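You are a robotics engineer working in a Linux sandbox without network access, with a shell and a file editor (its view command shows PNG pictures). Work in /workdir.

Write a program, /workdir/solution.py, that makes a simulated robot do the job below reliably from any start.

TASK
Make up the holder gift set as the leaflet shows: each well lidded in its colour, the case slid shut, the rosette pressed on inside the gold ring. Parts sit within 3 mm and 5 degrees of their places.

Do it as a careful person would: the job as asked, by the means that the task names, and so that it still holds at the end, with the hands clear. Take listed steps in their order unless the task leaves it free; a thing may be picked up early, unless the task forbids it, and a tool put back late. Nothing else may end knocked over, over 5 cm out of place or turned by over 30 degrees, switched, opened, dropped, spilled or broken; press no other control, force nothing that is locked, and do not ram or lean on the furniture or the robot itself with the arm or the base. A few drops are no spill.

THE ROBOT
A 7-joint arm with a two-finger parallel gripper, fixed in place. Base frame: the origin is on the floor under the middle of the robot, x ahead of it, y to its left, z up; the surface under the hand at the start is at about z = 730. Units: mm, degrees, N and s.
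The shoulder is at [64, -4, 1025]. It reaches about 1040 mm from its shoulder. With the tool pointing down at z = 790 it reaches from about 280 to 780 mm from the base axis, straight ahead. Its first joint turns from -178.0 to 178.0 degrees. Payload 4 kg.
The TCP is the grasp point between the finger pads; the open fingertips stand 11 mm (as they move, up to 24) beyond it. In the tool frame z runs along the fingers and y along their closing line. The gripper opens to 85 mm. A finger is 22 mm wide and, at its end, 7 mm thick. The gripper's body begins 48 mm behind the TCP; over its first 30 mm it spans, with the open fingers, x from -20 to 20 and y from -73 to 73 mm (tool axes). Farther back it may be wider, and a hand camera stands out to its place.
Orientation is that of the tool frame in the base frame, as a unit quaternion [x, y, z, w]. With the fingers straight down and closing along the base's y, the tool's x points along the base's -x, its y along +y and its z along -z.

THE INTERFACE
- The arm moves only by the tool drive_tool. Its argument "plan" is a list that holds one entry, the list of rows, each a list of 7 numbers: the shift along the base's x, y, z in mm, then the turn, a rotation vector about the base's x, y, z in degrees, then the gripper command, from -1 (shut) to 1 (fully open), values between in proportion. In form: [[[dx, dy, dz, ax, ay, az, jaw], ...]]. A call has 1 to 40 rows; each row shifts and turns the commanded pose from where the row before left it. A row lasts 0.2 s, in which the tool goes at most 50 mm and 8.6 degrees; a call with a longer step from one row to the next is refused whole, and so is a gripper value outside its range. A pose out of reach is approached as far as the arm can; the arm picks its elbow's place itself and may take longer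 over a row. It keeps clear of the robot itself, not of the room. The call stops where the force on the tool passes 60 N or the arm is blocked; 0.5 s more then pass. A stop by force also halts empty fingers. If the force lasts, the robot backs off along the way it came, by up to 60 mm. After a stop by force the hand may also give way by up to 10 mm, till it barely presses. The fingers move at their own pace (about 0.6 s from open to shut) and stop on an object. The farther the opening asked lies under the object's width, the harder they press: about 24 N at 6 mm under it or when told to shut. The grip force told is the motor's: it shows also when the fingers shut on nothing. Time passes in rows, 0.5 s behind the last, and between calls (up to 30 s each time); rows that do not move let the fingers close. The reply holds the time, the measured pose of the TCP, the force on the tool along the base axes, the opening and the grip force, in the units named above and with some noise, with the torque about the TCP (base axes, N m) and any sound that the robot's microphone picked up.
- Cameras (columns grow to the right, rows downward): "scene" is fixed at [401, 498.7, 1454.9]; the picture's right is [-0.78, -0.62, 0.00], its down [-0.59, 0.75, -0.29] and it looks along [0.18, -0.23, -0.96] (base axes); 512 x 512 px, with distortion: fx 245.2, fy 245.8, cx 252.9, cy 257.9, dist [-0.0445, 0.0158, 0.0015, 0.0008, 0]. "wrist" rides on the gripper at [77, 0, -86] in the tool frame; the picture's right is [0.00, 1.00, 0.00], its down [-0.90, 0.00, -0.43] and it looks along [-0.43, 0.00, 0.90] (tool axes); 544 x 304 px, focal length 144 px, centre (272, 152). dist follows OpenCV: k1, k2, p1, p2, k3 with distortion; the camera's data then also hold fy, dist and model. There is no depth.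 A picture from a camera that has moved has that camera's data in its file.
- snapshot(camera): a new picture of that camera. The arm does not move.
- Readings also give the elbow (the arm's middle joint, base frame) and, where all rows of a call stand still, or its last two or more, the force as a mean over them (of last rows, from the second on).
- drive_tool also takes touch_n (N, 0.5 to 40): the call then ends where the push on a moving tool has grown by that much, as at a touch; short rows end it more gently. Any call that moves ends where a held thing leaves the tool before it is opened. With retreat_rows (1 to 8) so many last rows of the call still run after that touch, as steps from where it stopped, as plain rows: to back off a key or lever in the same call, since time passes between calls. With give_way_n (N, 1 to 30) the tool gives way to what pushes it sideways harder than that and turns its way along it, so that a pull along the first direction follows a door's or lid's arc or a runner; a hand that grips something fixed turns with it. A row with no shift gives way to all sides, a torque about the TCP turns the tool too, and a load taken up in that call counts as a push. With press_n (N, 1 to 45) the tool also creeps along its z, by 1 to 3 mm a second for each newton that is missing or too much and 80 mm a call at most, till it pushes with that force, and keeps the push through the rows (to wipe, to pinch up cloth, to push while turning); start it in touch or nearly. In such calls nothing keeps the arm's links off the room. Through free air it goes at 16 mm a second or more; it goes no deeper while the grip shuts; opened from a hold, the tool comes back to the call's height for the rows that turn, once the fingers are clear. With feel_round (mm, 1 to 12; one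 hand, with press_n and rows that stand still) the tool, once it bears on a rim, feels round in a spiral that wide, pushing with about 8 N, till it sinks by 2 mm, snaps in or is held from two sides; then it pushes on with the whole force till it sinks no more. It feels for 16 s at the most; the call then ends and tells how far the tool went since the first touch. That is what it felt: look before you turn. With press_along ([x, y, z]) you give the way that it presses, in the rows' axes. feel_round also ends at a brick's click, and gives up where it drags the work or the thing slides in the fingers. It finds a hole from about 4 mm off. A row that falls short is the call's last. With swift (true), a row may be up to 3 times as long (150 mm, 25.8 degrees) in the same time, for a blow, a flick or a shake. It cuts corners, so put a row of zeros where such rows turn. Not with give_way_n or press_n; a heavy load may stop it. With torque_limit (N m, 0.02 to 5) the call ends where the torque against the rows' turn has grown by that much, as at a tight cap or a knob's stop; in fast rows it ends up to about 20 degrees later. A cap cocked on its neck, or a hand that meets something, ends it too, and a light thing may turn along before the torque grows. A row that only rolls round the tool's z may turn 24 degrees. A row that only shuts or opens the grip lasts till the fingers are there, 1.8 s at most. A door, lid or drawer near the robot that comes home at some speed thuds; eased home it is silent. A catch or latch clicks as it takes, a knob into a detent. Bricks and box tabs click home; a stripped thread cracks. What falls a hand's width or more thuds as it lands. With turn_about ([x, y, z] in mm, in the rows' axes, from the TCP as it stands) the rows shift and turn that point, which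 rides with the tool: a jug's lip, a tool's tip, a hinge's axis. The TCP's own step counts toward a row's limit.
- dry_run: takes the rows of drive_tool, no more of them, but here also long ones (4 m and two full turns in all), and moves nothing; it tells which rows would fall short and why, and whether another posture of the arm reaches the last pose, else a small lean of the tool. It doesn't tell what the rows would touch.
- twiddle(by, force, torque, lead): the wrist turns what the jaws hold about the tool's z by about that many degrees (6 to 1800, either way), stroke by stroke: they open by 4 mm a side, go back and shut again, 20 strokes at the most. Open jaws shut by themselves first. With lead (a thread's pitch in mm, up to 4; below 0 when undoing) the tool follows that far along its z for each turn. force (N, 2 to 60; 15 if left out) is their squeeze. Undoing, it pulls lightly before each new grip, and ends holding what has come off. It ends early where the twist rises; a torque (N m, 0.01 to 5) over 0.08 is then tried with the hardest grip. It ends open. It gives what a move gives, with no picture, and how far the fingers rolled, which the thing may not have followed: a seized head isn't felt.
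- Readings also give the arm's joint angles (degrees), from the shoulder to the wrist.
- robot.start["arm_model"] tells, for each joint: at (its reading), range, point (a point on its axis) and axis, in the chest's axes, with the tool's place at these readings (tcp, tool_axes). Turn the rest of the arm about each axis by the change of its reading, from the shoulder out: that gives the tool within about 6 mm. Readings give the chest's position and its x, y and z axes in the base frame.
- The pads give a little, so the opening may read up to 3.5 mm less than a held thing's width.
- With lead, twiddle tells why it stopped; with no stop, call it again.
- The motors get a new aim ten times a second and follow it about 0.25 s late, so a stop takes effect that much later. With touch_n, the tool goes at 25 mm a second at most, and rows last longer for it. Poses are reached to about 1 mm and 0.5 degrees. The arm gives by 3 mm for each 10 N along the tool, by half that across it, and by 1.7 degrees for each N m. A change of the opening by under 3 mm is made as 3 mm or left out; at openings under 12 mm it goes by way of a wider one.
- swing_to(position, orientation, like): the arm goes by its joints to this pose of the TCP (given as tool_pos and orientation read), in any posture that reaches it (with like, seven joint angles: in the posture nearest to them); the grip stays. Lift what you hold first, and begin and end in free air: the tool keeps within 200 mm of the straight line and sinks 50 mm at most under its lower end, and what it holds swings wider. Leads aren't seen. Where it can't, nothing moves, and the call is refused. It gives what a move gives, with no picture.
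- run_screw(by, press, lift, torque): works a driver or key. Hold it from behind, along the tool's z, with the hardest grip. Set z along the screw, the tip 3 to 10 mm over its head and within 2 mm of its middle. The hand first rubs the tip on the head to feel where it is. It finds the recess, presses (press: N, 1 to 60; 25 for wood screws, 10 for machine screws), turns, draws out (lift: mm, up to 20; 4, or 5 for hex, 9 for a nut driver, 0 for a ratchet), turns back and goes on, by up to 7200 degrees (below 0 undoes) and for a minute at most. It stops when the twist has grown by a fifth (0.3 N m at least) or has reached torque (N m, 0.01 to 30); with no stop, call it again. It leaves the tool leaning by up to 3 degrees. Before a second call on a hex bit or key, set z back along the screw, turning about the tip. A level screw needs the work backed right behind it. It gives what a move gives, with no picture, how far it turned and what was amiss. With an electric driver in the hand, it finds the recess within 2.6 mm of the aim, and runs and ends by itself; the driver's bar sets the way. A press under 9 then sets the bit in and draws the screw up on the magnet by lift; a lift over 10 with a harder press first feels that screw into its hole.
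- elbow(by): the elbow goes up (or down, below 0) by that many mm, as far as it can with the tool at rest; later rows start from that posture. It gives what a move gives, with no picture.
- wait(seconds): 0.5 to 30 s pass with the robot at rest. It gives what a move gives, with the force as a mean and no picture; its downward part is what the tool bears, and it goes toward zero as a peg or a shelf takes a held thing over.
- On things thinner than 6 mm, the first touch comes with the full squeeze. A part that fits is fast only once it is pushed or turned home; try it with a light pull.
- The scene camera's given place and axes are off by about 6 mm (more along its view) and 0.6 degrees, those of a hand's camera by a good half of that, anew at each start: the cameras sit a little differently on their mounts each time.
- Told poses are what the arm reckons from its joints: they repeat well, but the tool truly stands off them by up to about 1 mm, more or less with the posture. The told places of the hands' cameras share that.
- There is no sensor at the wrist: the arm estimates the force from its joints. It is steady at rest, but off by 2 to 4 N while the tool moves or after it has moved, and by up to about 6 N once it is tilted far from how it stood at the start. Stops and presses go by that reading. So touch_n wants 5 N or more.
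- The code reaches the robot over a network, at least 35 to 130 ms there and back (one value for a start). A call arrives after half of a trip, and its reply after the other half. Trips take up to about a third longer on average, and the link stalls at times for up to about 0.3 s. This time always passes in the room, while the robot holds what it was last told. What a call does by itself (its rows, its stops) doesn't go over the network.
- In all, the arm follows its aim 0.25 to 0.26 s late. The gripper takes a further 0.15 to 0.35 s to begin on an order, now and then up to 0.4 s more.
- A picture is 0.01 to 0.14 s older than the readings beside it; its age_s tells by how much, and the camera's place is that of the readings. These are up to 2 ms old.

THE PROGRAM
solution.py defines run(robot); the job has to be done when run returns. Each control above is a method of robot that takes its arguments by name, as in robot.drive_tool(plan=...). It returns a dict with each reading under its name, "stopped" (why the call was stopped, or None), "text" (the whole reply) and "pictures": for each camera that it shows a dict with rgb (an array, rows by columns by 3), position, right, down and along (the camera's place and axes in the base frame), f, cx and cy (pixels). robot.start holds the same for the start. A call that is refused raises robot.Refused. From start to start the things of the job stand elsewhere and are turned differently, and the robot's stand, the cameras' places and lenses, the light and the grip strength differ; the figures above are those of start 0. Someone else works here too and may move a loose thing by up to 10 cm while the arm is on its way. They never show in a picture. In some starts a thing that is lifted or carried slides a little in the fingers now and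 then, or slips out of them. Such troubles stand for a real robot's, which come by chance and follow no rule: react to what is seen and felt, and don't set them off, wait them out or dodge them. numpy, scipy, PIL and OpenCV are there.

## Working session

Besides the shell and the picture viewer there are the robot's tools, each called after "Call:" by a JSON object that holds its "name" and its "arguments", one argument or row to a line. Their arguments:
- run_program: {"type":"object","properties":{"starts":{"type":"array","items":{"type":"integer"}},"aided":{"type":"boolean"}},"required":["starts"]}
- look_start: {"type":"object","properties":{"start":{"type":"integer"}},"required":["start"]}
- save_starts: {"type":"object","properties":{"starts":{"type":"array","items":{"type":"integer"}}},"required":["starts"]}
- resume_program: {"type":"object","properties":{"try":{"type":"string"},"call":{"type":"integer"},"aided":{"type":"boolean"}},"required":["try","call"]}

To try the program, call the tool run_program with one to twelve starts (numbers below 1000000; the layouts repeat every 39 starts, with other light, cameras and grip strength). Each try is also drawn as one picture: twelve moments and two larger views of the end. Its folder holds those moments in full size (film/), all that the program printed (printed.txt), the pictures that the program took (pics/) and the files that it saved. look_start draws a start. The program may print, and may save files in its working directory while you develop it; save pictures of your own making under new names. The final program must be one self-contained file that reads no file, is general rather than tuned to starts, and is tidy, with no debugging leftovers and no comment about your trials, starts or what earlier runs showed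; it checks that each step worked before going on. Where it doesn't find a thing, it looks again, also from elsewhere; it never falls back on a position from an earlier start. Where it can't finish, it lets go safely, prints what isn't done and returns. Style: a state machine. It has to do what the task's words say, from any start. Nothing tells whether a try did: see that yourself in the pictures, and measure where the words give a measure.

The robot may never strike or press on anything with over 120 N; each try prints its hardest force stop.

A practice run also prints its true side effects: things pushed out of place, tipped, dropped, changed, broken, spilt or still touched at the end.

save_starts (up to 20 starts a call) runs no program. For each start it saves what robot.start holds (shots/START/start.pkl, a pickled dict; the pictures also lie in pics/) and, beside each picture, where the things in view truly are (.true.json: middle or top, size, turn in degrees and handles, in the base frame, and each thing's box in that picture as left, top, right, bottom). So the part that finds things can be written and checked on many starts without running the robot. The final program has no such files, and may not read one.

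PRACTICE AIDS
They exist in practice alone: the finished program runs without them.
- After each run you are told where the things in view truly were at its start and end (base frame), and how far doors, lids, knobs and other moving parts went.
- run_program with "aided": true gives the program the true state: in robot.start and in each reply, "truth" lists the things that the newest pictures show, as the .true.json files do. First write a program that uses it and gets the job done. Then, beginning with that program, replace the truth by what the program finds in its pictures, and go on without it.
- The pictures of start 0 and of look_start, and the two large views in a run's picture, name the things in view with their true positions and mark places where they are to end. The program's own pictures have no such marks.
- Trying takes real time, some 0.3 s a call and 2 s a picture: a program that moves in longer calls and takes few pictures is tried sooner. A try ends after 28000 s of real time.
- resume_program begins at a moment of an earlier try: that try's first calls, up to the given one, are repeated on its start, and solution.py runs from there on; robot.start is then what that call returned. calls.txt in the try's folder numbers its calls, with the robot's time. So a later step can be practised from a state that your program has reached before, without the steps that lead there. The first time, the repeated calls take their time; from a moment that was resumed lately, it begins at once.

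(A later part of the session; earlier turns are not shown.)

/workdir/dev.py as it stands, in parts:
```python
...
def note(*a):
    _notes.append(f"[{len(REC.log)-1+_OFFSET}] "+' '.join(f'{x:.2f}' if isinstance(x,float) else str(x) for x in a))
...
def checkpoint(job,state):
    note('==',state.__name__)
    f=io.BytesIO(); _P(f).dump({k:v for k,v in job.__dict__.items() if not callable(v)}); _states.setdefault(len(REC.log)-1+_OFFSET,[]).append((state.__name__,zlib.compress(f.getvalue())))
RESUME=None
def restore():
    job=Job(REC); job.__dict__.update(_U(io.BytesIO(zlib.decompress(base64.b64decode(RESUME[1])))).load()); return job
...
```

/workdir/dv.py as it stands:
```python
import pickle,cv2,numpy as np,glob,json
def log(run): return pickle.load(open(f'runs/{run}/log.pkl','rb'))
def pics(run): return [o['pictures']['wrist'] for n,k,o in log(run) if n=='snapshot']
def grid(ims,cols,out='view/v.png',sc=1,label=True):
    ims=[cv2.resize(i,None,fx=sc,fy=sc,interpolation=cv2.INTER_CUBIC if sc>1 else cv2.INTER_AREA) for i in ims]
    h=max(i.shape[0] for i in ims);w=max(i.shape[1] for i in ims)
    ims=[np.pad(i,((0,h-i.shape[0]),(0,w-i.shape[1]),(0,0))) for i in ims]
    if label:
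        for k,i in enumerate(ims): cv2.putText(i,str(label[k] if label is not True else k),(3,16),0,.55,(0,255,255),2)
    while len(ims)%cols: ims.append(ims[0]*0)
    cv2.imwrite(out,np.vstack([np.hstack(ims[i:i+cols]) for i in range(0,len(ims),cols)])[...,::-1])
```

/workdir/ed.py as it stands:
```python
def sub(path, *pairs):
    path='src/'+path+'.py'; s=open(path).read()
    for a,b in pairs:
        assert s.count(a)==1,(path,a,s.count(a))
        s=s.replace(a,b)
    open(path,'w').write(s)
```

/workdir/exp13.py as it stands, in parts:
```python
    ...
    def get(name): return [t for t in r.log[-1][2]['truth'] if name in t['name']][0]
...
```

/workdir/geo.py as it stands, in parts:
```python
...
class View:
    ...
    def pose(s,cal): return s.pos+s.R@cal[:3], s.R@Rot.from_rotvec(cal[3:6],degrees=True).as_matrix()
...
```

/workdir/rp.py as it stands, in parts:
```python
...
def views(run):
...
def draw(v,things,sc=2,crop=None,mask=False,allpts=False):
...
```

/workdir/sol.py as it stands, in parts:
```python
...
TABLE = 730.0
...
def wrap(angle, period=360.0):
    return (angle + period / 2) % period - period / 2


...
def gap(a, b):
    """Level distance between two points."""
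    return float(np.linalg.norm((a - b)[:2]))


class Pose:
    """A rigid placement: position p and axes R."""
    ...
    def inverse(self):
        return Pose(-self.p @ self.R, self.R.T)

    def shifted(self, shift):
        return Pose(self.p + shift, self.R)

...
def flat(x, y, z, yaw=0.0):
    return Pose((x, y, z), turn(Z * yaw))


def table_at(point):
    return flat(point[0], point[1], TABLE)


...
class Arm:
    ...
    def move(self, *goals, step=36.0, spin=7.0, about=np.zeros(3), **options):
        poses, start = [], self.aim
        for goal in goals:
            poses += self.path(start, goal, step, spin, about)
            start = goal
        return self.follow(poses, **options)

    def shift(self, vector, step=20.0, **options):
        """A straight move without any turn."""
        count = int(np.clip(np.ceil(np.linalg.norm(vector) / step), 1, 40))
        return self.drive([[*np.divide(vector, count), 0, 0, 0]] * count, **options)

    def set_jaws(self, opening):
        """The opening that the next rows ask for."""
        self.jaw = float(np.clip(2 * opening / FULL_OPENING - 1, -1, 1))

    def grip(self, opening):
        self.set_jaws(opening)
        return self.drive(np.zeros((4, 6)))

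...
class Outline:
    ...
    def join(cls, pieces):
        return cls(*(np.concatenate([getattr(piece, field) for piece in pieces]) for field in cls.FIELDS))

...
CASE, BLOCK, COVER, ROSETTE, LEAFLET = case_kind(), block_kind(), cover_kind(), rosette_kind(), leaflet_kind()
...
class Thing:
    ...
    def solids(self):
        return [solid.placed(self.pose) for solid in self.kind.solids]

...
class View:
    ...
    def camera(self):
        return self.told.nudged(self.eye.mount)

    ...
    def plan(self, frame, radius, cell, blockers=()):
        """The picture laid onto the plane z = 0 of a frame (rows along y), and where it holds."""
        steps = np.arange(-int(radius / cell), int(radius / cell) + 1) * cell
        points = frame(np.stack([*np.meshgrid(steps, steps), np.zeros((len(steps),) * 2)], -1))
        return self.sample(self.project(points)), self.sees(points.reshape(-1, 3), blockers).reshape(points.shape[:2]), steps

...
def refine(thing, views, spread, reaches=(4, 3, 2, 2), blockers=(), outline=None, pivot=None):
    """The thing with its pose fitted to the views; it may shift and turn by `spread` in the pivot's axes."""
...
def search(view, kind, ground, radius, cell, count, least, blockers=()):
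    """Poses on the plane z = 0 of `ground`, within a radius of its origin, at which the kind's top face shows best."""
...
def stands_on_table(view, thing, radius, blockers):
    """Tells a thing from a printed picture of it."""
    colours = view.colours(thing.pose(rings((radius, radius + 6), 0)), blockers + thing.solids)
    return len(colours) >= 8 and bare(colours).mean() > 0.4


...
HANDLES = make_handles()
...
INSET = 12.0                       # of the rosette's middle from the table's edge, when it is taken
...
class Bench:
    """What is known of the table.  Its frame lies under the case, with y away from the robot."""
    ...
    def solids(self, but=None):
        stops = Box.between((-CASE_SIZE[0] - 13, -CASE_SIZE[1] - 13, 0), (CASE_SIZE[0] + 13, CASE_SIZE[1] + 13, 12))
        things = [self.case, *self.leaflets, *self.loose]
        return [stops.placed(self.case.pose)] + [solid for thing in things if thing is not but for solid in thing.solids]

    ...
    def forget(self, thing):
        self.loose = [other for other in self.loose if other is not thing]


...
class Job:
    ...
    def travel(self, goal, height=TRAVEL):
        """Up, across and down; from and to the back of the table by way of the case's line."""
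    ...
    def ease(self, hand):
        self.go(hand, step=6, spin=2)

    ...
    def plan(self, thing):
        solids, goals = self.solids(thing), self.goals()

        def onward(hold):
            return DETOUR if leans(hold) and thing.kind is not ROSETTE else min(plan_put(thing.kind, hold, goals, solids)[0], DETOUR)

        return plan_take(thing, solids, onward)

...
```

```bash
cd /workdir; python3 - <<'E'
from dv import *
import glob,re
for d in sorted(glob.glob('runs/04[2-9]*')+glob.glob('runs/05*')):
    run=d[5:]
    try: txt=open(d+'/notes.txt').read(); L=log(run)
    except: continue
    sq=re.findall(r'\[(\d+)\]   squeeze (\S+) (\S+) (\S+)',txt)
    if not sq: continue
    off=int(re.match(r'\[(\d+)\]',txt)[1])
    ins=re.findall(r'inset (\S+)',txt)
    last=int(sq[-1][0])-off
    print(run,'inset',ins[-1],[(s[1][:4],s[2][:4],s[3][:3]) for s in sq[:7] if float(s[3])>0.3],'then',[(o['gripper_width'],o['grasp_force']) for n,k,o in L[last+1:last+7] if 'grasp_force' in o], [ (round(t['yaw']+45)%45,t['tilt'],t['size']) for t in L[last][2].get('truth') or [] if 'rosette' in t['name']])
E
cat runs/051_start15/printed.txt; tail -5 runs/051_start15/calls.txt; cat exp13.py | head -40
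```

```text
042_start1 inset 13.33 [('38.1', '39.6', '3.6')] then [(39.6, 3.5), (39.6, 3.5), (39.6, 4.0), (39.6, 3.8), (39.6, 3.4)] [(42, 0, [44.0, 44.0, 21.0])]
042_start2 inset 14.41 [('38.1', '40.0', '4.0')] then [(40.0, 3.5), (40.0, 4.2), (40.0, 4.1), (40.0, 3.6), (40.0, 3.8)] [(1, 0, [44.0, 44.0, 21.0])]
042_start3 inset 10.45 [('38.1', '38.9', '3.2')] then [(38.9, 3.8), (38.9, 3.7), (38.9, 3.0), (38.9, 3.7), (38.9, 3.2)] [(1, 0, [44.0, 44.0, 21.0])]
042_start4 inset 13.75 [('38.1', '40.1', '3.7')] then [(40.1, 3.4), (40.1, 2.9), (40.1, 3.6), (40.1, 3.3), (40.1, 3.9)] [(44, 0, [44.0, 44.0, 21.0])]
042_start6 inset 11.24 [('38.1', '39.3', '3.9')] then [(39.3, 3.8), (39.3, 3.8), (39.3, 4.0), (39.3, 3.5), (39.3, 4.0)] [(10, 0, [44.0, 44.0, 21.0])]
042_start8 inset 13.83 [('38.1', '39.1', '3.5')] then [(39.1, 3.7), (39.1, 3.6), (39.1, 2.9), (39.1, 3.6), (39.1, 3.3)] [(0, 0, [44.0, 44.0, 21.0])]
051_start10 inset 8.53 [('38.1', '40.0', '3.5')] then [(40.0, 3.7), (40.0, 3.7), (40.0, 3.3), (40.0, 2.7), (40.0, 3.2)] [(0, 0, [44.0, 44.0, 21.0])]
051_start12 inset 10.17 [('38.1', '39.6', '3.2')] then [(39.6, 3.1), (39.6, 3.5), (39.6, 3.6), (39.6, 3.5), (39.6, 3.6)] [(43, 0, [44.0, 44.0, 21.0])]
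051_start14 inset -0.72 [] then [(52.4, 0.0), (52.4, 0.1), (52.4, 0.1)] [(7, 5, [44.0, 44.0, 21.0])]
051_start15 inset 14.15 [('38.1', '37.9', '0.7'), ('34.9', '36.7', '4.5')] then [(36.7, 4.2), (36.7, 4.8), (36.7, 4.8), (36.7, 5.2), (36.7, 4.5)] [(2, 1, [44.0, 44.0, 21.0])]
051_start9 inset 12.07 [('38.1', '39.7', '3.2')] then [(39.7, 2.4), (39.7, 3.1), (39.7, 3.3), (39.7, 3.0), (39.7, 3.5)] [(44, 0, [44.0, 44.0, 21.0])]
291 559.1 s drive_tool
292 560.1 s drive_tool
293 561.9 s drive_tool
294 562.0 s snapshot
295 564.0 s drive_tool

def main(r):
    job=restore(); arm=job.arm; F=job.bench.case.pose
    def get(name): return [t for t in r.log[-1][2]['truth'] if name in t['name']][0]
    r.snapshot(camera='wrist')
    def tr():
        t=get('rosette'); ring=F.inverse()(get('slid')['centre'])-(4.6,0,0)
        return (F.inverse()(t['centre'])-ring)[:2],t['tilt'],wrap(t['yaw']+45),'ring',ring[:2]
    def ring(): return (F.inverse()(get('slid')['centre'])-(4.6,0,0))*(1,1,0)+Z*SHUT.p[2]
    def squeeze(yaw,by=0):
        a=F@Pose(ring()+Z*(3+fingertip(39)),hand_axes(yaw)); arm.set_jaws(54)
        arm.move(arm.aim.shifted(Z*max(0,TABLE+125-arm.aim.p[2])),a.shifted(Z*30)); r.snapshot(camera='wrist'); arm.move(a,step=6)
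        arm.grip(43); arm.grip(37.5); note('  squeezed',arm.opening,arm.squeeze,*tr())
        if by: arm.move(Pose(a.p,turn(Z*by)@a.R),spin=4)
        arm.grip(50); note('  free',*tr()); arm.shift(Z*30)
    def probe(sign):
        c=ring(); way=X*sign; op=12
        arm.set_jaws(op); a=F@Pose(c-way*33+Z*(3+fingertip(op)),hand_axes(0))
        arm.move(arm.aim.shifted(Z*max(0,TABLE+125-arm.aim.p[2])),a.shifted(Z*30)); r.snapshot(camera='wrist'); arm.move(a,step=6)
        arm.shift(F.R@way*8,1); o=r.wait(seconds=0.5); note('  probe',F.inverse()(arm.pose.p),F.R.T@o['wrist_force'],*tr())
        arm.shift(F.R@way*-8); arm.shift(Z*30)
    def press(f):
        arm.set_jaws(0); top=F@Pose(ring()+Z*(21+fingertip(0)),hand_axes(90))
        arm.move(top.shifted(Z*15)); arm.move(top.shifted(Z*3),step=5); arm.press(f,30); note('press',f,arm.pose.p-top.p,arm.force,*tr()); arm.shift(Z*20)
    for goal in (180,135,90,45,0):
        now=tr()[2]; y0=90+wrap(now+22.5-90,45)
        squeeze(y0-90); now=tr()[2]; by=wrap(goal-now); y0=90+wrap(now+22.5-90-by/2*0,45)
        squeeze(y0,by); squeeze(22.5); squeeze(112.5); press(14); probe(-1)
```

```bash
cd /workdir; python3 - <<'E'
from dv import *
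from sol import *
import glob,re
np.set_printoptions(suppress=True,precision=1,linewidth=200)
for d in sorted(glob.glob('runs/04[2-9]*')+glob.glob('runs/05*')):
    run=d[5:]
    try: txt=open(d+'/notes.txt').read(); L=log(run)
    except: continue
    sq=re.findall(r'\[(\d+)\]   squeeze (\S+) (\S+) (\S+)',txt)
    if not sq: continue
    g=[float(x) for x in re.findall(r'grip \S+ (\S+)',txt)]
    c=[t for n,k,o in L for t in (o.get('truth') or []) if 'case' in t['name']][0]
    I=flat(*c['centre'][:2],730,-45).inverse()
    i=int(sq[0][0])
    ro=lambda i:[I(t['centre']) for t in L[i][2]['truth'] if 'rosette' in t['name']][0]
    o=L[i+1][2]; P=I@Pose(o['tool_pos'],Rotation.from_quat(o['orientation']).as_matrix())
    print(run,'strength',np.round(np.median(g),1),'tcp',P.p,'rel',[(P.p-ro(j))[:2].round(1).tolist() for j in (i-1,i+1,i+2)],'z',P.R[:,2].round(3).tolist(),[(s[2][:4],s[3][:3]) for s in sq[:3]], 'F',[ (I.R@L[j][2]['wrist_force']).round(1).tolist() for j in (i,i+2)])
E
```

```text
042_start1 strength 41.7 tcp [-294.7 -269.8   23.2] rel [[0.9, -8.1], [1.6, -8.8], [1.6, -8.8]] z [0.002, 0.309, -0.951] [('44.9', '0.1'), ('41.9', '0.0'), ('39.6', '3.6')] F [[0.6, -2.1, 1.7], [0.5, -1.1, 2.2]]
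042_start2 strength 34.8 tcp [-294.7 -268.8   23.1] rel [[1.6, -7.9], [1.6, -7.9], [1.6, -7.9]] z [-0.002, 0.311, -0.95] [('44.5', '0.1'), ('41.2', '0.1'), ('40.0', '4.0')] F [[-1.2, -0.8, -0.4], [-2.1, 0.3, 0.2]]
042_start3 strength 39.7 tcp [-315.4 -271.8   23. ] rel [[-0.7, -9.5], [-0.7, -8.1], [-0.7, -8.1]] z [-0.002, 0.307, -0.952] [('44.3', '0.1'), ('41.6', '0.1'), ('38.9', '3.2')] F [[3.5, -0.8, -2.2], [3.4, -0.7, -1.7]]
042_start4 strength 19.8 tcp [-237.3 -268.3   23.9] rel [[-1.1, -6.6], [-0.4, -8.8], [-0.4, -8.8]] z [0.006, 0.302, -0.953] [('44.9', '0.0'), ('42.2', '0.2'), ('40.1', '3.7')] F [[1.1, 1.6, 0.5], [1.1, 1.5, 1.0]]
042_start6 strength 41.7 tcp [ -98.8 -270.5   23.4] rel [[-0.5, -8.1], [-0.5, -8.1], [-0.5, -8.1]] z [0.003, 0.311, -0.951] [('44.9', '0.0'), ('41.7', '0.1'), ('39.3', '3.9')] F [[0.4, -1.1, -0.2], [0.2, -1.1, 1.7]]
042_start8 strength 35.8 tcp [-233.5 -267.9   23.8] rel [[1.3, -7.6], [0.6, -8.3], [0.6, -8.3]] z [0.003, 0.309, -0.951] [('45.0', '0.0'), ('41.5', '0.1'), ('39.1', '3.5')] F [[-1.6, -1.3, -0.9], [-1.8, -1.3, -0.3]]
051_start10 strength 19.8 tcp [-303.8 -274.1   23.3] rel [[0.3, -8.2], [0.3, -8.2], [0.3, -8.2]] z [0.002, 0.309, -0.951] [('44.4', '0.0'), ('41.2', '0.0'), ('40.0', '3.5')] F [[-0.7, -0.0, -1.1], [-0.6, 0.1, -0.5]]
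051_start12 strength 26.8 tcp [-256.1 -272.1   23.4] rel [[0.6, -8.3], [0.6, -8.3], [0.6, -8.3]] z [0.001, 0.308, -0.951] [('44.8', '0.0'), ('41.6', '0.1'), ('39.6', '3.2')] F [[-0.9, -0.2, -0.4], [-0.9, -0.1, 0.1]]
051_start14 strength 35.7 tcp [-274.6 -270.7   23.4] rel [[-0.3, -9.1], [-0.3, -7.6], [-0.3, -7.6]] z [0.0, 0.306, -0.952] [('45.0', '0.0'), ('41.5', '0.0'), ('38.4', '0.2')] F [[0.9, -2.2, 0.7], [0.2, -2.3, 0.9]]
051_start15 strength 41.8 tcp [-351.7 -267.3   23.6] rel [[-1.0, -7.1], [-0.3, -7.8], [-1.0, -8.5]] z [0.003, 0.309, -0.951] [('44.9', '0.0'), ('41.5', '0.1'), ('37.9', '0.7')] F [[-1.0, -1.0, 0.6], [-0.9, -1.1, 1.1]]
051_start9 strength 21.8 tcp [-293.4 -271.6   23.3] rel [[0.8, -8.6], [1.5, -7.8], [0.8, -7.1]] z [0.004, 0.309, -0.951] [('44.5', '0.0'), ('41.6', '0.0'), ('39.7', '3.2')] F [[1.8, -0.6, 2.2], [2.2, -0.5, 2.3]]
```

```bash
cd /workdir; python3 - <<'E'
from rp import *
ims=[]
for run,calls in (('051_start14',(273,284,383)),('051_start15',(270,281,287))):
    V,case=views(run)
    for c in calls:
        v=V[c]; t=[t for t in v.truth if 'rosette' in t['name']][0]
        ims.append(draw(v,[],6,(np.array(t['centre']),360,360)))
grid(ims,3)
E
```

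```text
(no output)
```

View /workdir/view/v.png

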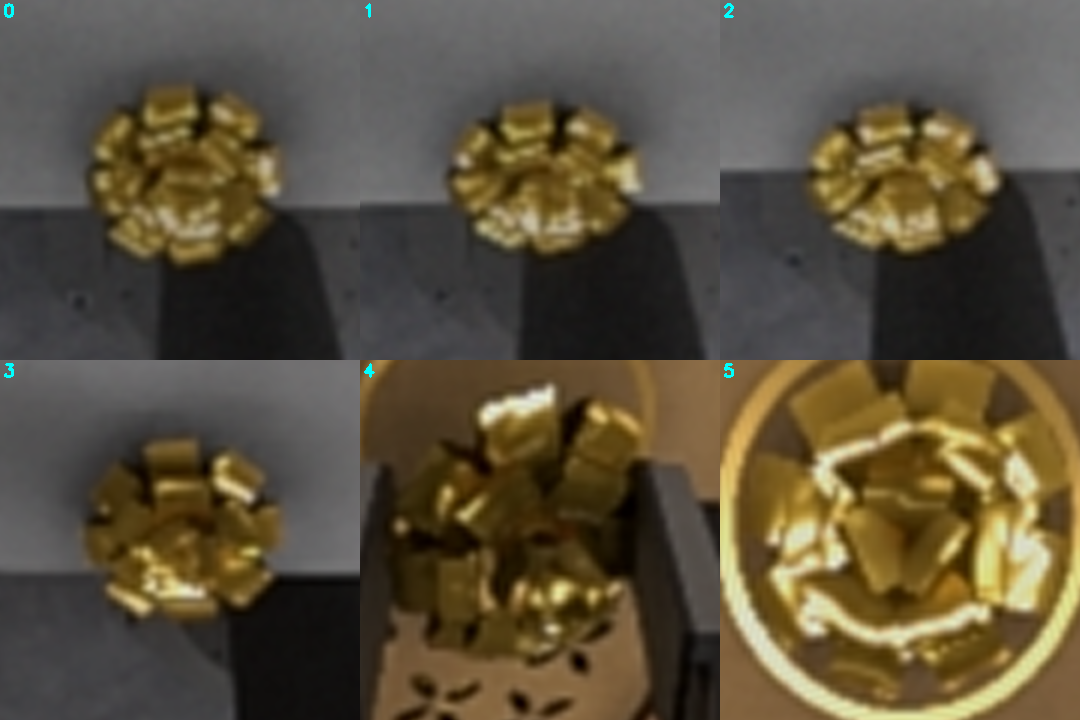

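```bash
cd /workdir; cat build.py; cat > exp15.py <<'E'

def main(r):
    job=restore(); arm=job.arm; F=job.bench.frame
    def tr():
        t=[t for t in r.log[-1][2]['truth'] if 'rosette' in t['name']][0]
        return F.inverse()(t['centre']),t['tilt'],wrap(t['yaw']+45,45)
    hand=job.target.pose@job.hold
    arm.set_jaws(52); job.travel(hand@Pose(Z*-36),TABLE+90); job.ease(hand@Pose(Z*-30)); arm.move(hand,step=4,touch_n=5)
    for asked in np.arange(42,35.9,-0.5):
        out=[]
        for k in range(6):
            arm.grip(asked+3.2); arm.grip(asked); out.append((arm.opening,arm.squeeze))
        note(asked,out,*tr())
    arm.grip(52); arm.shift(Z*60)
E
python3 build.py dev.py exp15.py 051_start15:270:pinch
```

```text
import sys,glob,re,pickle,base64
parts=''.join(open(f).read() for f in sorted(glob.glob('src/*.py')))
extra=[]
for a in sys.argv[1:]:
    if a.endswith('.py'): extra.append(open(a).read())
    else:   # RUN:CALL[:STATE]
        run,call,*name=a.split(':'); st=pickle.load(open(f'runs/{run}/states.pkl','rb'))[int(call)]
        n,b=st[0] if not name else next((s for s in st if s[0]==name[0]),(name[0],st[0][1]))
        extra.append(f'\nRESUME=({n!r},{base64.b64encode(b)!r},{call})\n'); print('resume in',n)
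clean=''.join(l for l in parts.splitlines(True) if not l.rstrip().endswith('# DEV'))
open('solution.py','w').write(''.join([parts]+extra) if extra else clean)
open('sol.py','w').write(parts+'\ndef note(*a): pass\ndef describe(*a): return ()\ndef truth(*a): return ()\ndef ring_truth(): return ()\ndef checkpoint(*a): pass\n')
resume in pinch
```

Call:
{"name": "resume_program", "arguments": {
  "try": "051_start15",
  "call": 270,
  "aided": true
}}

```text
start 15: the program crashed; ended at 514 s after 0 calls; force stops 0; side effects: none; picture: runs/052_start15/film.png
truly, at the start (base frame, mm): waxed holder block middle [337.0, 355.0, 746.0], turned -126.0 degrees; waxed holder block middle [181.0, 401.0, 746.0], turned 21.0 degrees; waxed holder block middle [378.0, 237.0, 746.0], turned 40.0 degrees; knobbed lid middle [471.0, 469.0, 743.0], turned -74.0 degrees; knobbed lid middle [664.0, 101.0, 743.0], turned -86.0 degrees; knobbed lid middle [525.0, 108.0, 743.0], turned 30.0 degrees; knobbed lid middle [511.0, 216.0, 743.0], turned -42.0 degrees; knobbed lid middle [443.0, 143.0, 743.0], turned -167.0 degrees; knobbed lid middle [571.0, 54.0, 743.0], turned -2.0 degrees; sliding fretwork lid middle [726.0, -93.0, 753.0], turned -50.0 degrees; stick-on rosette middle [385.0, 510.0, 740.0], turned -108.0 degrees; wooden collar middle [171.0, 484.0, 754.0], turned -49.0 degrees; narrow ribbon reel middle [130.0, 525.0, 763.0], turned 130.0 degrees; narrow ribbon reel middle [89.0, 566.0, 763.0], turned 130.0 degrees; narrow ribbon reel middle [48.0, 607.0, 763.0], turned 130.0 degrees
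truly, at the end (base frame, mm): sliding fretwork lid middle [598.0, 282.0, 802.0], turned -45.0 degrees; stick-on rosette middle [164.0, 349.0, 740.0], turned -88.0 degrees; wooden collar middle [171.0, 484.0, 754.0], turned -49.0 degrees; narrow ribbon reel middle [130.0, 525.0, 763.0], turned 130.0 degrees; narrow ribbon reel middle [89.0, 566.0, 763.0], turned 130.0 degrees; narrow ribbon reel middle [48.0, 607.0, 763.0], turned 130.0 degrees; presentation case middle [596.0, 286.0, 766.0], turned -45.0 degrees
Traceback (most recent call last):
  File "solution.py", line 1803, in run
    try: main(REC)
         ~~~~^^^^^
  File "solution.py", line 1816, in main
    hand=job.target.pose@job.hold
         ~~~~~~~~~~~~~~~^~~~~~~~~
  File "solution.py", line 72, in __matmul__
    return Pose(self(other.p), self.R @ other.R)
                     ^^^^^^^
AttributeError: 'NoneType' object has no attribute 'p'
```

```bash
cd /workdir; sed -i 's/if not callable(v)})/if isinstance(v,Pose) or not callable(v)})/' dev.py; sed -i 's/    hand=job.target.pose@job.hold/    job.hold=job.plan(job.target)[1]; hand=job.target.pose@job.hold/' exp15.py; python3 build.py dev.py exp15.py 051_start15:270:pinch
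```

```text
resume in pinch
```

Call:
{"name": "resume_program", "arguments": {
  "try": "051_start15",
  "call": 270,
  "aided": true
}}

```text
start 15: the program ran to its end; ended at 742 s after 161 calls; force stops 0; side effects: set rosette broken; picture: runs/053_start15/film.png
truly, at the start (base frame, mm): waxed holder block middle [337.0, 355.0, 746.0], turned -126.0 degrees; waxed holder block middle [181.0, 401.0, 746.0], turned 21.0 degrees; waxed holder block middle [378.0, 237.0, 746.0], turned 40.0 degrees; knobbed lid middle [471.0, 469.0, 743.0], turned -74.0 degrees; knobbed lid middle [664.0, 101.0, 743.0], turned -86.0 degrees; knobbed lid middle [525.0, 108.0, 743.0], turned 30.0 degrees; knobbed lid middle [511.0, 216.0, 743.0], turned -42.0 degrees; knobbed lid middle [443.0, 143.0, 743.0], turned -167.0 degrees; knobbed lid middle [571.0, 54.0, 743.0], turned -2.0 degrees; sliding fretwork lid middle [726.0, -93.0, 753.0], turned -50.0 degrees; stick-on rosette middle [385.0, 510.0, 740.0], turned -108.0 degrees; wooden collar middle [171.0, 484.0, 754.0], turned -49.0 degrees; narrow ribbon reel middle [130.0, 525.0, 763.0], turned 130.0 degrees; narrow ribbon reel middle [89.0, 566.0, 763.0], turned 130.0 degrees; narrow ribbon reel middle [48.0, 607.0, 763.0], turned 130.0 degrees
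truly, at the end (base frame, mm): sliding fretwork lid middle [598.0, 282.0, 802.0], turned -45.0 degrees; stick-on rosette middle [165.0, 350.0, 740.0], turned -88.0 degrees; wooden collar middle [171.0, 484.0, 754.0], turned -49.0 degrees; narrow ribbon reel middle [130.0, 525.0, 763.0], turned 130.0 degrees; narrow ribbon reel middle [48.0, 607.0, 763.0], turned 130.0 degrees; presentation case middle [596.0, 286.0, 766.0], turned -45.0 degrees
```

```bash
cd /workdir; cat runs/053_start15/notes.txt | cut -c1-220
```

```text
[285] 42.00 [(41.5, 0.0), (41.5, 0.0), (41.5, 0.0), (41.5, 0.0), (41.5, 0.1), (41.5, 0.0)] [-351.3 -261.    10. ] 0 2.00
[297] 41.50 [(41.5, 0.2), (41.5, 0.1), (41.5, 0.1), (41.5, 0.1), (41.5, 0.1), (41.5, 0.1)] [-351.3 -261.    10. ] 0 2.00
[309] 41.00 [(40.8, 0.3), (40.8, 0.1), (40.8, 0.1), (40.8, 0.1), (40.8, 0.1), (40.8, 0.0)] [-350.6 -260.3   10. ] 0 2.00
[321] 40.50 [(40.8, 0.1), (40.8, 0.1), (40.8, 0.1), (40.8, 0.1), (40.8, 0.0), (40.8, 0.1)] [-350.6 -260.3   10. ] 0 2.00
[333] 40.00 [(40.3, 1.5), (40.3, 1.0), (40.8, 1.1), (40.8, 0.0), (40.8, 0.8), (40.3, 1.4)] [-350.6 -260.3   10. ] 0 2.00
[345] 39.50 [(40.3, 1.7), (40.3, 2.0), (40.3, 0.6), (40.1, 2.1), (40.3, 1.6), (40.3, 1.2)] [-350.6 -260.3   10. ] 0 2.00
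[351]    STOP stopped in row 4: the held thing left the tool; the commanded pose is now the measured one
[357] 39.00 [(40.3, 1.8), (40.1, 2.4), (39.1, 0.2), (39.1, 0.0), (39.1, 0.0), (39.1, 0.1)] [-350.6 -260.3   10. ] 4 2.00
[369] 38.50 [(38.4, 0.1), (38.4, 0.1), (38.4, 0.0), (38.4, 0.1), (38.4, 0.0), (38.4, 0.2)] [-350.6 -260.3   10. ] 4 2.00
[381] 38.00 [(38.4, 0.1), (38.4, 0.1), (38.4, 0.0), (38.4, 0.0), (38.4, 0.1), (38.4, 0.0)] [-350.6 -260.3   10. ] 4 2.00
[393] 37.50 [(37.2, 0.1), (37.2, 0.0), (37.2, 0.1), (37.2, 0.1), (37.2, 0.0), (37.2, 0.1)] [-350.6 -260.3   10. ] 4 2.00
[405] 37.00 [(37.2, 0.1), (37.2, 0.1), (37.2, 0.0), (37.2, 0.1), (37.2, 0.1), (37.2, 0.1)] [-350.6 -260.3   10. ] 4 2.00
[417] 36.50 [(36.5, 0.1), (36.5, 0.1), (36.5, 0.1), (36.5, 0.1), (36.5, 0.0), (36.5, 0.1)] [-350.6 -260.3   10. ] 4 2.00
[429] 36.00 [(36.5, 0.0), (36.5, 0.2), (36.5, 0.1), (36.5, 0.0), (36.5, 0.0), (36.5, 0.0)] [-350.6 -260.3   10. ] 4 2.00
```

```bash
cd /workdir; cat > exp15.py <<'E'

def main(r):
    job=restore(); arm=job.arm; F=job.bench.frame
    def tr():
        t=[t for t in r.log[-1][2]['truth'] if 'rosette' in t['name']][0]
        return F.inverse()(t['centre']),t['tilt'],wrap(t['yaw']+45,45)
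    job.hold=job.plan(job.target)[1]; hand=job.target.pose@job.hold
    arm.set_jaws(52); job.travel(hand@Pose(Z*-36),TABLE+90); job.ease(hand@Pose(Z*-30)); arm.move(hand,step=4,touch_n=5)
    def series(a,b,n):
        out=[]
        for k in range(n):
            arm.grip(a); arm.grip(b); out.append(arm.squeeze)
            if tr()[1]>0: break
        note(a,b,len(out),out,arm.opening,*tr())
        return tr()[1]==0
    for a,b,n in PLAN:
        if not series(a,b,n): break
    arm.grip(52); arm.shift(Z*60)
PLAN=[(44,40.8,2),(43.2,40,30),(42.7,39.5,30),(52,39.5,20),(41.2,38,30)]
E
python3 build.py dev.py exp15.py 051_start15:270:pinch
```

```text
resume in pinch
```

Call:
{"name": "resume_program", "arguments": {
  "try": "051_start15",
  "call": 270,
  "aided": true
}}

```text
start 15: the program ran to its end; ended at 773 s after 173 calls; force stops 0; side effects: none; picture: runs/054_start15/film.png
truly, at the start (base frame, mm): waxed holder block middle [337.0, 355.0, 746.0], turned -126.0 degrees; waxed holder block middle [181.0, 401.0, 746.0], turned 21.0 degrees; waxed holder block middle [378.0, 237.0, 746.0], turned 40.0 degrees; knobbed lid middle [471.0, 469.0, 743.0], turned -74.0 degrees; knobbed lid middle [664.0, 101.0, 743.0], turned -86.0 degrees; knobbed lid middle [525.0, 108.0, 743.0], turned 30.0 degrees; knobbed lid middle [511.0, 216.0, 743.0], turned -42.0 degrees; knobbed lid middle [443.0, 143.0, 743.0], turned -167.0 degrees; knobbed lid middle [571.0, 54.0, 743.0], turned -2.0 degrees; sliding fretwork lid middle [726.0, -93.0, 753.0], turned -50.0 degrees; stick-on rosette middle [385.0, 510.0, 740.0], turned -108.0 degrees; wooden collar middle [171.0, 484.0, 754.0], turned -49.0 degrees; narrow ribbon reel middle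 [130.0, 525.0, 763.0], turned 130.0 degrees; narrow ribbon reel middle [89.0, 566.0, 763.0], turned 130.0 degrees; narrow ribbon reel middle [48.0, 607.0, 763.0], turned 130.0 degrees
truly, at the end (base frame, mm): sliding fretwork lid middle [598.0, 282.0, 802.0], turned -45.0 degrees; stick-on rosette middle [165.0, 350.0, 740.0], turned -88.0 degrees; wooden collar middle [171.0, 484.0, 754.0], turned -49.0 degrees; narrow ribbon reel middle [130.0, 525.0, 763.0], turned 130.0 degrees; narrow ribbon reel middle [48.0, 607.0, 763.0], turned 130.0 degrees; presentation case middle [596.0, 286.0, 766.0], turned -45.0 degrees
```

```bash
cd /workdir; cat runs/054_start15/notes.txt | cut -c1-260
```

```text
[277] 44 40.80 2 [0.2, 0.0] 40.80 [-350.6 -260.3   10. ] 0 2.00
[337] 43.20 40 30 [1.3, 1.0, 0.2, 0.4, 0.2, 1.6, 0.9, 0.0, 0.5, 0.5, 1.5, 0.8, 0.6, 0.5, 0.4, 1.3, 0.9, 0.7, 0.9, 0.0, 1.2, 0.9, 0.6, 0.2, 0.5, 1.5, 1.1, 0.7, 0.5, 0.5] 40.80 [-350.6 -260.3   10. ] 0 2.00
[397] 42.70 39.50 30 [1.3, 0.7, 2.3, 1.9, 2.1, 2.0, 1.0, 2.5, 1.4, 2.5, 1.3, 0.3, 2.3, 1.8, 2.4, 1.3, 0.8, 1.7, 1.1, 2.0, 1.4, 1.0, 2.2, 1.6, 1.8, 1.5, 2.1, 1.2, 0.7, 2.2] 40.30 [-350.6 -260.3   10. ] 0 2.00
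[437] 52 39.50 20 [1.3, 1.7, 1.4, 0.4, 2.0, 1.2, 2.5, 1.7, 0.9, 1.9, 1.1, 0.6, 2.2, 1.2, 1.7, 1.2, 0.4, 2.3, 0.7, 1.1] 40.30 [-350.6 -260.3   10. ] 0 2.00
[441] 41.20 38 2 [3.4, 1.9] 39.10 [-350.6 -260.3   10. ] 1 2.00
```

```bash
cd /workdir; cat > exp15.py <<'E'

def main(r):
    job=restore(); arm=job.arm; F=job.bench.frame
    def tr():
        t=[t for t in r.log[-1][2]['truth'] if 'rosette' in t['name']][0]
        return F.inverse()(t['centre']),t['tilt'],wrap(t['yaw']+45,45)
    job.hold=job.plan(job.target)[1]; hand=job.target.pose@job.hold
    arm.set_jaws(52); job.travel(hand@Pose(Z*-36),TABLE+90); job.ease(hand@Pose(Z*-30)); arm.move(hand,step=4,touch_n=5)
    for b in (41,40.5,40.25,40,39.75,39.5):
        for k in range(2):
            arm.grip(b+3.2); arm.grip(b); out=[(arm.opening,arm.squeeze)]
            for j in range(7):
                o=r.wait(seconds=0.5); out.append((o['gripper_width'],o['grasp_force']))
            note(b,out,*tr())
    for b in (40.25,40,39.5):
        arm.grip(b+3.2); arm.grip(b); r.wait(seconds=1)
        arm.move(hand.shifted(Z*14),step=8); note('up',b,arm.opening,arm.squeeze,*tr())
        for k in range(3):
            arm.move(hand.shifted(Z*100+F.R[:,1]*80+F.R[:,0]*150)); arm.move(hand.shifted(Z*14)); note('  back',arm.opening,arm.squeeze,*tr())
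        arm.move(hand,step=3); arm.grip(46); note('  down',*tr())
    arm.grip(52); arm.shift(Z*60)
E
python3 build.py dev.py exp15.py 051_start15:270:pinch
```

```text
resume in pinch
```

Call:
{"name": "resume_program", "arguments": {
  "try": "051_start15",
  "call": 270,
  "aided": true
}}

```text
start 15: the program ran to its end; ended at 715 s after 149 calls; force stops 0; side effects: none; picture: runs/055_start15/film.png
truly, at the start (base frame, mm): waxed holder block middle [337.0, 355.0, 746.0], turned -126.0 degrees; waxed holder block middle [181.0, 401.0, 746.0], turned 21.0 degrees; waxed holder block middle [378.0, 237.0, 746.0], turned 40.0 degrees; knobbed lid middle [471.0, 469.0, 743.0], turned -74.0 degrees; knobbed lid middle [664.0, 101.0, 743.0], turned -86.0 degrees; knobbed lid middle [525.0, 108.0, 743.0], turned 30.0 degrees; knobbed lid middle [511.0, 216.0, 743.0], turned -42.0 degrees; knobbed lid middle [443.0, 143.0, 743.0], turned -167.0 degrees; knobbed lid middle [571.0, 54.0, 743.0], turned -2.0 degrees; sliding fretwork lid middle [726.0, -93.0, 753.0], turned -50.0 degrees; stick-on rosette middle [385.0, 510.0, 740.0], turned -108.0 degrees; wooden collar middle [171.0, 484.0, 754.0], turned -49.0 degrees; narrow ribbon reel middle [130.0, 525.0, 763.0], turned 130.0 degrees; narrow ribbon reel middle [89.0, 566.0, 763.0], turned 130.0 degrees; narrow ribbon reel middle [48.0, 607.0, 763.0], turned 130.0 degrees
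truly, at the end (base frame, mm): sliding fretwork lid middle [598.0, 282.0, 802.0], turned -45.0 degrees; stick-on rosette middle [165.0, 349.0, 740.0], turned -88.0 degrees; wooden collar middle [171.0, 484.0, 754.0], turned -49.0 degrees; narrow ribbon reel middle [130.0, 525.0, 763.0], turned 130.0 degrees; narrow ribbon reel middle [48.0, 607.0, 763.0], turned 130.0 degrees; presentation case middle [596.0, 286.0, 766.0], turned -45.0 degrees
```

```bash
cd /workdir; cat runs/055_start15/notes.txt | cut -c1-260
```

```text
[282] 41 [(40.8, 0.3), (40.8, 0.2), (40.8, 0.2), (40.8, 0.0), (40.8, 0.3), (40.8, 0.8), (40.8, 0.5), (40.8, 0.7)] [-350.6 -260.3   10. ] 0 2.00
[291] 41 [(40.8, 0.2), (40.8, 0.2), (40.8, 0.0), (40.8, 0.0), (40.8, 0.2), (40.8, 0.4), (40.8, 0.1), (40.8, 0.1)] [-350.6 -260.3   10. ] 0 2.00
[300] 40.50 [(40.8, 0.1), (40.8, 0.0), (40.8, 0.0), (40.8, 0.1), (40.8, 0.1), (40.8, 0.0), (40.8, 0.0), (40.8, 0.0)] [-350.6 -260.3   10. ] 0 2.00
[309] 40.50 [(40.8, 0.1), (40.8, 0.1), (40.8, 0.0), (40.8, 0.0), (40.8, 0.0), (40.8, 0.2), (40.8, 0.1), (40.8, 0.0)] [-350.6 -260.3   10. ] 0 2.00
[318] 40.25 [(40.8, 0.1), (40.8, 0.0), (40.8, 0.0), (40.8, 0.0), (40.8, 0.0), (40.8, 0.0), (40.8, 0.0), (40.8, 0.0)] [-350.6 -260.3   10. ] 0 2.00
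[327] 40.25 [(40.8, 0.1), (40.8, 0.0), (40.8, 0.1), (40.8, 0.1), (40.8, 0.0), (40.8, 0.1), (40.8, 0.1), (40.8, 0.1)] [-350.6 -260.3   10. ] 0 2.00
[336] 40 [(40.3, 1.1), (40.3, 0.9), (40.3, 1.4), (40.3, 1.5), (40.3, 0.7), (40.3, 1.5), (40.3, 1.1), (40.3, 1.0)] [-350.6 -260.3   10. ] 0 2.00
[345] 40 [(40.3, 0.9), (40.3, 1.1), (40.3, 1.1), (40.3, 0.2), (40.3, 1.3), (40.3, 0.5), (40.3, 0.7), (40.3, 0.8)] [-350.6 -260.3   10. ] 0 2.00
[354] 39.75 [(40.3, 1.9), (40.3, 1.5), (40.3, 2.1), (40.3, 1.6), (40.3, 1.4), (40.3, 1.4), (40.3, 2.3), (40.3, 1.8)] [-350.6 -260.3   10. ] 0 2.00
[363] 39.75 [(40.3, 0.7), (40.3, 1.1), (40.3, 0.6), (40.3, 1.6), (40.3, 1.5), (40.3, 1.1), (40.3, 0.9), (40.3, 1.4)] [-350.6 -260.3   10. ] 0 2.00
[372] 39.50 [(40.1, 2.2), (40.1, 2.0), (40.1, 2.7), (40.1, 2.1), (40.1, 2.2), (40.1, 1.8), (40.1, 2.1), (40.1, 2.1)] [-350.6 -260.3   10. ] 0 2.00
[381] 39.50 [(40.3, 1.5), (40.3, 1.0), (40.3, 1.5), (40.3, 0.8), (40.3, 1.3), (40.3, 1.0), (40.3, 1.2), (40.3, 1.3)] [-350.6 -260.3   10. ] 0 2.00
[385] up 40.25 40.30 1.20 [-351.3 -261.    24. ] 0 2.00
[387]   back 40.30 1.50 [-351.3 -261.    23. ] 1 2.00
[389]   back 40.30 0.80 [-350.6 -261.7   24. ] 0 2.00
[391]   back 40.30 0.80 [-350.6 -260.3   23. ] 0 2.00
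[393]   down [-351.3 -259.6   10. ] 0 2.00
[397] up 40 40.30 0.70 [-350.6 -260.3   22. ] 0 2.00
[399]   back 40.30 0.10 [-351.3 -261.    23. ] 0 2.00
[401]   back 40.30 0.50 [-350.6 -260.3   22. ] 0 2.00
[403]   back 40.30 0.90 [-351.3 -259.6   22. ] 0 2.00
[405]   down [-350.6 -260.3   10. ] 0 2.00
[409] up 39.50 40.30 1.40 [-349.9 -261.    24. ] 0 2.00
[411]   back 40.30 1.90 [-351.3 -261.    25. ] 0 2.00
[413]   back 40.30 1.50 [-350.6 -261.7   24. ] 0 2.00
[415]   back 40.30 1.70 [-349.9 -261.    24. ] 0 2.00
[417]   down [-349.9 -261.    10. ] 0 2.00
```

```bash
cd /workdir; grep -h -B1 "pushed" runs/04*/notes.txt runs/05*/notes.txt | grep -c pushed; python3 - <<'E'
import glob,re,numpy as np
from sm import vecs
E
for f in runs/04*/notes.txt runs/051*/notes.txt; do python3 - "$f" <<'E'
import sys,re,numpy as np
L=open(sys.argv[1]).read().split('\n')
for i,l in enumerate(L):
    if ' pushed ' in l:
        v=[np.array(x.split(),float) for x in re.findall(r'\[\s*(-?[\d.]+(?:\s+-?[\d.]+){2})\s*\]',l)]
        if np.abs(v[0]).max()>2 and '14' not in sys.argv[1]:
            ins=[x for x in L[:i] if 'inset' in x][-1:]
            print(sys.argv[1][5:16],ins,L[i-1][6:50],l)
E
done 2>&1 | cut -c1-200 | head -40
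```

```text
18
051_start12 ['[209]   inset 296.67']   push [  -0.  -198.5    0. ] tip 10.00 [212]   pushed [-0.   2.3  0.2] [-1.6 -0.5 -0.3]
  File "<stdin>", line 2, in <module>
  File "/workdir/sm.py", line 3, in <module>
    for d in sorted(glob.glob(f'runs/{sys.argv[1]}*'),key=lambda d:int(d.split('start')[1])):
                                      ~~~~~~~~^^^
IndexError: list index out of range
```

```bash
cd /workdir; for s in 1 2 3 4 5 6 7 8; do echo "# $s"; awk '/== herd/{f=1} /== pinch/{f=0} f' runs/042_start$s/notes.txt | grep -v "==\|edge" | cut -c1-110 | head -16 | grep -v seen; done 2>&1 | head -70
```

```text
# 1
[208]   inset 68.89
[208]   push [ 95.9 -14.    0. ] tip 0.00
[217]   inset 63.96
[217]   push [95.9 -8.4  0. ] tip 0.00
[226]   inset 59.16
[226]   push [  0.2 -63.2   0. ] tip 0.00
[233]   inset 13.33
# 2
[210]   inset 341.31
[210]   push [  -0. -196.    0.] tip 0.00
[225]   inset 312.91
[225]   push [  -0. -196.    0.] tip 0.00
[232]   inset 132.85
[232]   push [  -0.  -136.9    0. ] tip 0.00
[241]   inset 84.11
[241]   push [ -0.2 -88.1   0. ] tip 0.00
[250]   inset 67.64
# 3
[232]   inset 284.27
[232]   push [   0.  -199.8    0. ] tip 15.00
[243]   inset 249.09
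[243]   push [   0.  -255.6    0. ] tip 10.00
[250]   inset 10.45
# 4
[212]   inset 322.30
[212]   push [ -29.2 -193.8    0. ] tip 0.00
[227]   inset 274.92
[227]   push [   0. -196.    0.] tip 0.00
[234]   inset 95.79
[234]   push [ -0.3 -99.8   0. ] tip 0.00
[241]   inset 18.23
[241]   push [ -0.  -22.2   0. ] tip 0.00
[248]   inset 13.76
[257]   inset 13.75
# 5
[221]   inset 127.12
[221]   push [-174.8  -76.3    0. ] tip 0.00
[232]   inset 123.64
[232]   push [-174.8  -72.8    0. ] tip 0.00
[243]   inset 121.03
[243]   push [-134.2  -71.3    0. ] tip 0.00
[252]   inset 111.72
[252]   push [-134.5  -61.4    0. ] tip 0.00
[261]   inset 107.25
# 6
[220]   inset 25.14
[220]   push [95.  37.4  0. ] tip 0.00
[229]   inset 29.36
[229]   push [95.1 33.   0. ] tip 0.00
[238]   inset 33.38
[238]   push [95.3 28.4  0. ] tip 0.00
[247]   inset 38.48
[247]   push [54.5 25.2  0. ] tip 0.00
# 7
[212]   inset 427.93
[212]   push [   0.  -199.7    0. ] tip 15.00
[227]   inset 416.83
[227]   push [   0.  -199.7    0. ] tip 15.00
[234]   inset 240.24
[234]   push [   0.  -244.2    0. ] tip 0.00
[241]   inset 14.56
# 8
[231]   inset 221.00
[231]   push [  -0. -225.    0.] tip 0.00
[238]   inset 13.83
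```

```bash
cd /workdir; cat ed.py
python3 - <<'E'
from ed import sub
sub('c_arm',('''    def press(self, force''','''    def mean_squeeze(self):
        readings = [self.squeeze] + [self.robot.wait(seconds=0.5)["grasp_force"] for _ in range(3)]
        return float(np.mean(readings))

    def press(self, force'''))
sub('h_job',('''        if self.laden and (self.arm.opening < HANDLES[self.step.kind].width - 5 or self.arm.squeeze < 1):
            self.laden = False
''','''        arm = self.arm
        if self.laden and (arm.opening < HANDLES[self.step.kind].width - 5 or arm.squeeze < 0.5 and arm.mean_squeeze() < 0.25):
            self.laden = False
'''),
('''        """Take the overhanging rosette, closing by steps until the squeeze is just enough."""''',
'''        """Take the overhanging rosette.  It is easily crushed, so each bite of the jaws goes only a little deeper."""'''),
('''            asked = 44.5
            while asked > handle.width - 5:
                arm.grip(asked)
                note("  squeeze", asked, arm.opening, arm.squeeze)  # DEV
                if arm.squeeze > 2.6:
                    self.hold = self.target.pose.inverse() @ arm.pose
                    self.bench.forget(self.target)
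                    self.laden = True
                    return self.stick
                if arm.squeeze > 1:
                    more = (3.6 - arm.squeeze) / 1.2
                    arm.grip(asked + 3.2)
                    asked -= more
                else:
                    asked -= 3.2
''','''            for asked in np.arange(handle.width + 5, handle.width - 3, -0.4):
                arm.grip(asked + 3.2)
                arm.grip(asked)
                note("  squeeze", float(asked), arm.opening, arm.squeeze)  # DEV
                if arm.squeeze > 0.4 and arm.mean_squeeze() > 0.8:
                    self.hold = self.target.pose.inverse() @ arm.pose
                    self.bench.forget(self.target)
                    self.laden = True
                    return self.stick
'''),
('''        hands = plan_herding(self.target, bench, bench.solids(self.target))
''','''        stuck = self.pushed_from is not None and gap(self.pushed_from, self.target.pose.p) < 2
        self.pushed_from = self.target.pose.p
        hands = plan_herding(self.target, bench, bench.solids(self.target), stuck)
'''),
('''        self.nudges = []  ''','''        self.pushed_from = None       # where the rosette lay before the last push on the table
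        self.nudges = []  '''),
('if miss > (2.6 if self.pressed or len(self.nudges) > 1 else 1.9)','if miss > (2.7 if self.pressed or len(self.nudges) > 1 else 2.3)'))
sub('g_plan',('''def plan_herding(rosette, bench, solids):
    """Hand poses for the next push on the best way to a spot on the table's edge where the rosette can be taken."""''',
'''def plan_herding(rosette, bench, solids, stuck):
    """Hand poses for the next push on the best way to a spot on the table's edge where the rosette can be taken.

    A rosette that sticks to the table is not forced toward the edge, over which it might jump.
    """'''),
('if along == x and y > INSET:','if along == x and y > INSET and not (stuck and y < 60):'))
E
python3 build.py dev.py; python3 - <<'E'
from rp import *
for run in ('051_start16','051_start18'):
    V,case=views(run); L=log(run)
    print(run); print(''.join(l for l in open(f'runs/{run}/notes.txt') if ' edge ' in l or 'hunt' in l)[:900])
    F=case.pose.inverse()
    last=[c for c in V][-10:]
    for c in list(V)[5:8]+last:
        v=V[c]; print(c,F(v.camera.p).round(),[F(t['centre']).round().tolist() for t in v.truth if 'block' in t['name'] and abs(F(t['centre'])[0])>120 and F(t['centre'])[1]>100])
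E
```

```text
def sub(path, *pairs):
    path='src/'+path+'.py'; s=open(path).read()
    for a,b in pairs:
        assert s.count(a)==1,(path,a,s.count(a))
        s=s.replace(a,b)
    open(path,'w').write(s)
051_start16
[17] edge -276.00 [('red lid', 65.0, -132.0), ('green lid', 230.0, 35.0), ('cover', 284.0, -167.0), ('yellow lid', 17.0, -219.0), ('yellow lid', -339.0, 7.0), ('green lid', -35.0, -149.0), ('block', -221.0, -31.0), ('block', -297.0, -198.0), ('rosette', -160.0, -129.0)]
[51] == hunt

13 [ 280. -108.  374.] [[-259.0, 164.0, 16.0]]
15 [  -0. -108.  374.] [[-259.0, 164.0, 16.0]]
17 [-280. -107.  374.] [[-259.0, 164.0, 16.0]]
53 [  -1. -107.  292.] [[-259.0, 164.0, 16.0]]
55 [ -1.  52. 292.] [[-259.0, 164.0, 16.0]]
57 [ 119. -197.  292.] [[-259.0, 164.0, 16.0]]
59 [219.  43. 293.] [[-259.0, 164.0, 16.0]]
61 [-151. -196.  292.] [[-259.0, 164.0, 16.0]]
63 [ 279. -107.  292.] [[-259.0, 164.0, 16.0]]
65 [-221.   44.  292.] [[-259.0, 164.0, 16.0]]
67 [-281. -107.  292.] [[-259.0, 164.0, 16.0]]
69 [399. -56. 292.] [[-259.0, 164.0, 16.0]]
71 [-400.  -56.  293.] [[-259.0, 164.0, 16.0]]
051_start18
[17] edge -276.00 [('red lid', 134.0, -153.0), ('cover', 278.0, -105.0), ('red lid', 7.0, -210.0), ('yellow lid', -216.0, -180.0), ('yellow lid', -191.0, 4.0), ('block', -299.0, 7.0), ('block', -123.0, -216.0), ('rosette', -390.0, -19.0), ('green lid', 50.0, -111.0)]
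[39] edge -276.00 [('red lid', 133.0, -153.0), ('cover', 278.0, -104.0), ('green lid', 132.0, -232.0), ('red lid', 7.0, -210.0), ('yellow lid', -230.0, -4.0), ('yellow lid', -217.0, -180.0), ('block', -123.0, -216.0), ('rosette', -390.0, -19.0), ('green lid', 49.0, -111.0)]
[64] == hunt

13 [ 279. -109.  367.] [[-234.0, 175.0, 16.0]]
15 [  -1. -108.  367.] [[-234.0, 175.0, 16.0]]
17 [-281. -108.  367.] [[-234.0, 175.0, 16.0]]
66 [  -1. -109.  286.] [[-234.0, 175.0, 16.0]]
68 [ -0.  51. 287.] [[-234.0, 175.0, 16.0]]
70 [-151. -199.  287.] [[-234.0, 175.0, 16.0]]
72 [ 119. -199.  286.] [[-234.0, 175.0, 16.0]]
74 [-222.   40.  287.] [[-234.0, 175.0, 16.0]]
76 [-281. -110.  286.] [[-234.0, 175.0, 16.0]]
78 [220.  42. 286.] [[-234.0, 175.0, 16.0]]
80 [ 279. -109.  286.] [[-234.0, 175.0, 16.0]]
82 [-401.  -59.  286.] [[-234.0, 175.0, 16.0]]
84 [400. -57. 288.] [[-234.0, 175.0, 16.0]]
```

```bash
cd /workdir; python3 - <<'E'
from rp import *
ims=[]
for run,calls in (('051_start16',(17,65)),('051_start18',(17,74))):
    V,case=views(run); b=Bench(case); F=case.pose.inverse()
    for c in calls:
        v=V[c]; t=[t for t in v.truth if 'block' in t['name'] and F(t['centre'])[1]>100][0]
        G=search(v,BLOCK,table_at(v.camera.p),330,2.0,6,0.3,b.bulk)
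        R=[refine(g,[v],(5,5,0,0,0,5),(3,2,2),b.bulk) for g in G]
        print(run,c,[(F(g.pose.p)[:2].round().tolist(),round(float(g.score),2),round(r.score,2),stands_on_table(v,r,58,b.bulk)) for g,r in zip(G,R) if gap(g.pose.p,np.array(t['centre']))<30])
        ims.append(draw(v,[Thing(BLOCK,flat(*t['centre'][:2],730,t['yaw']))],2,(np.array(t['centre']),560,400)))
grid(ims,2)
E
```

```text
051_start16 17 []
051_start16 65 []
051_start18 17 []
051_start18 74 []
```

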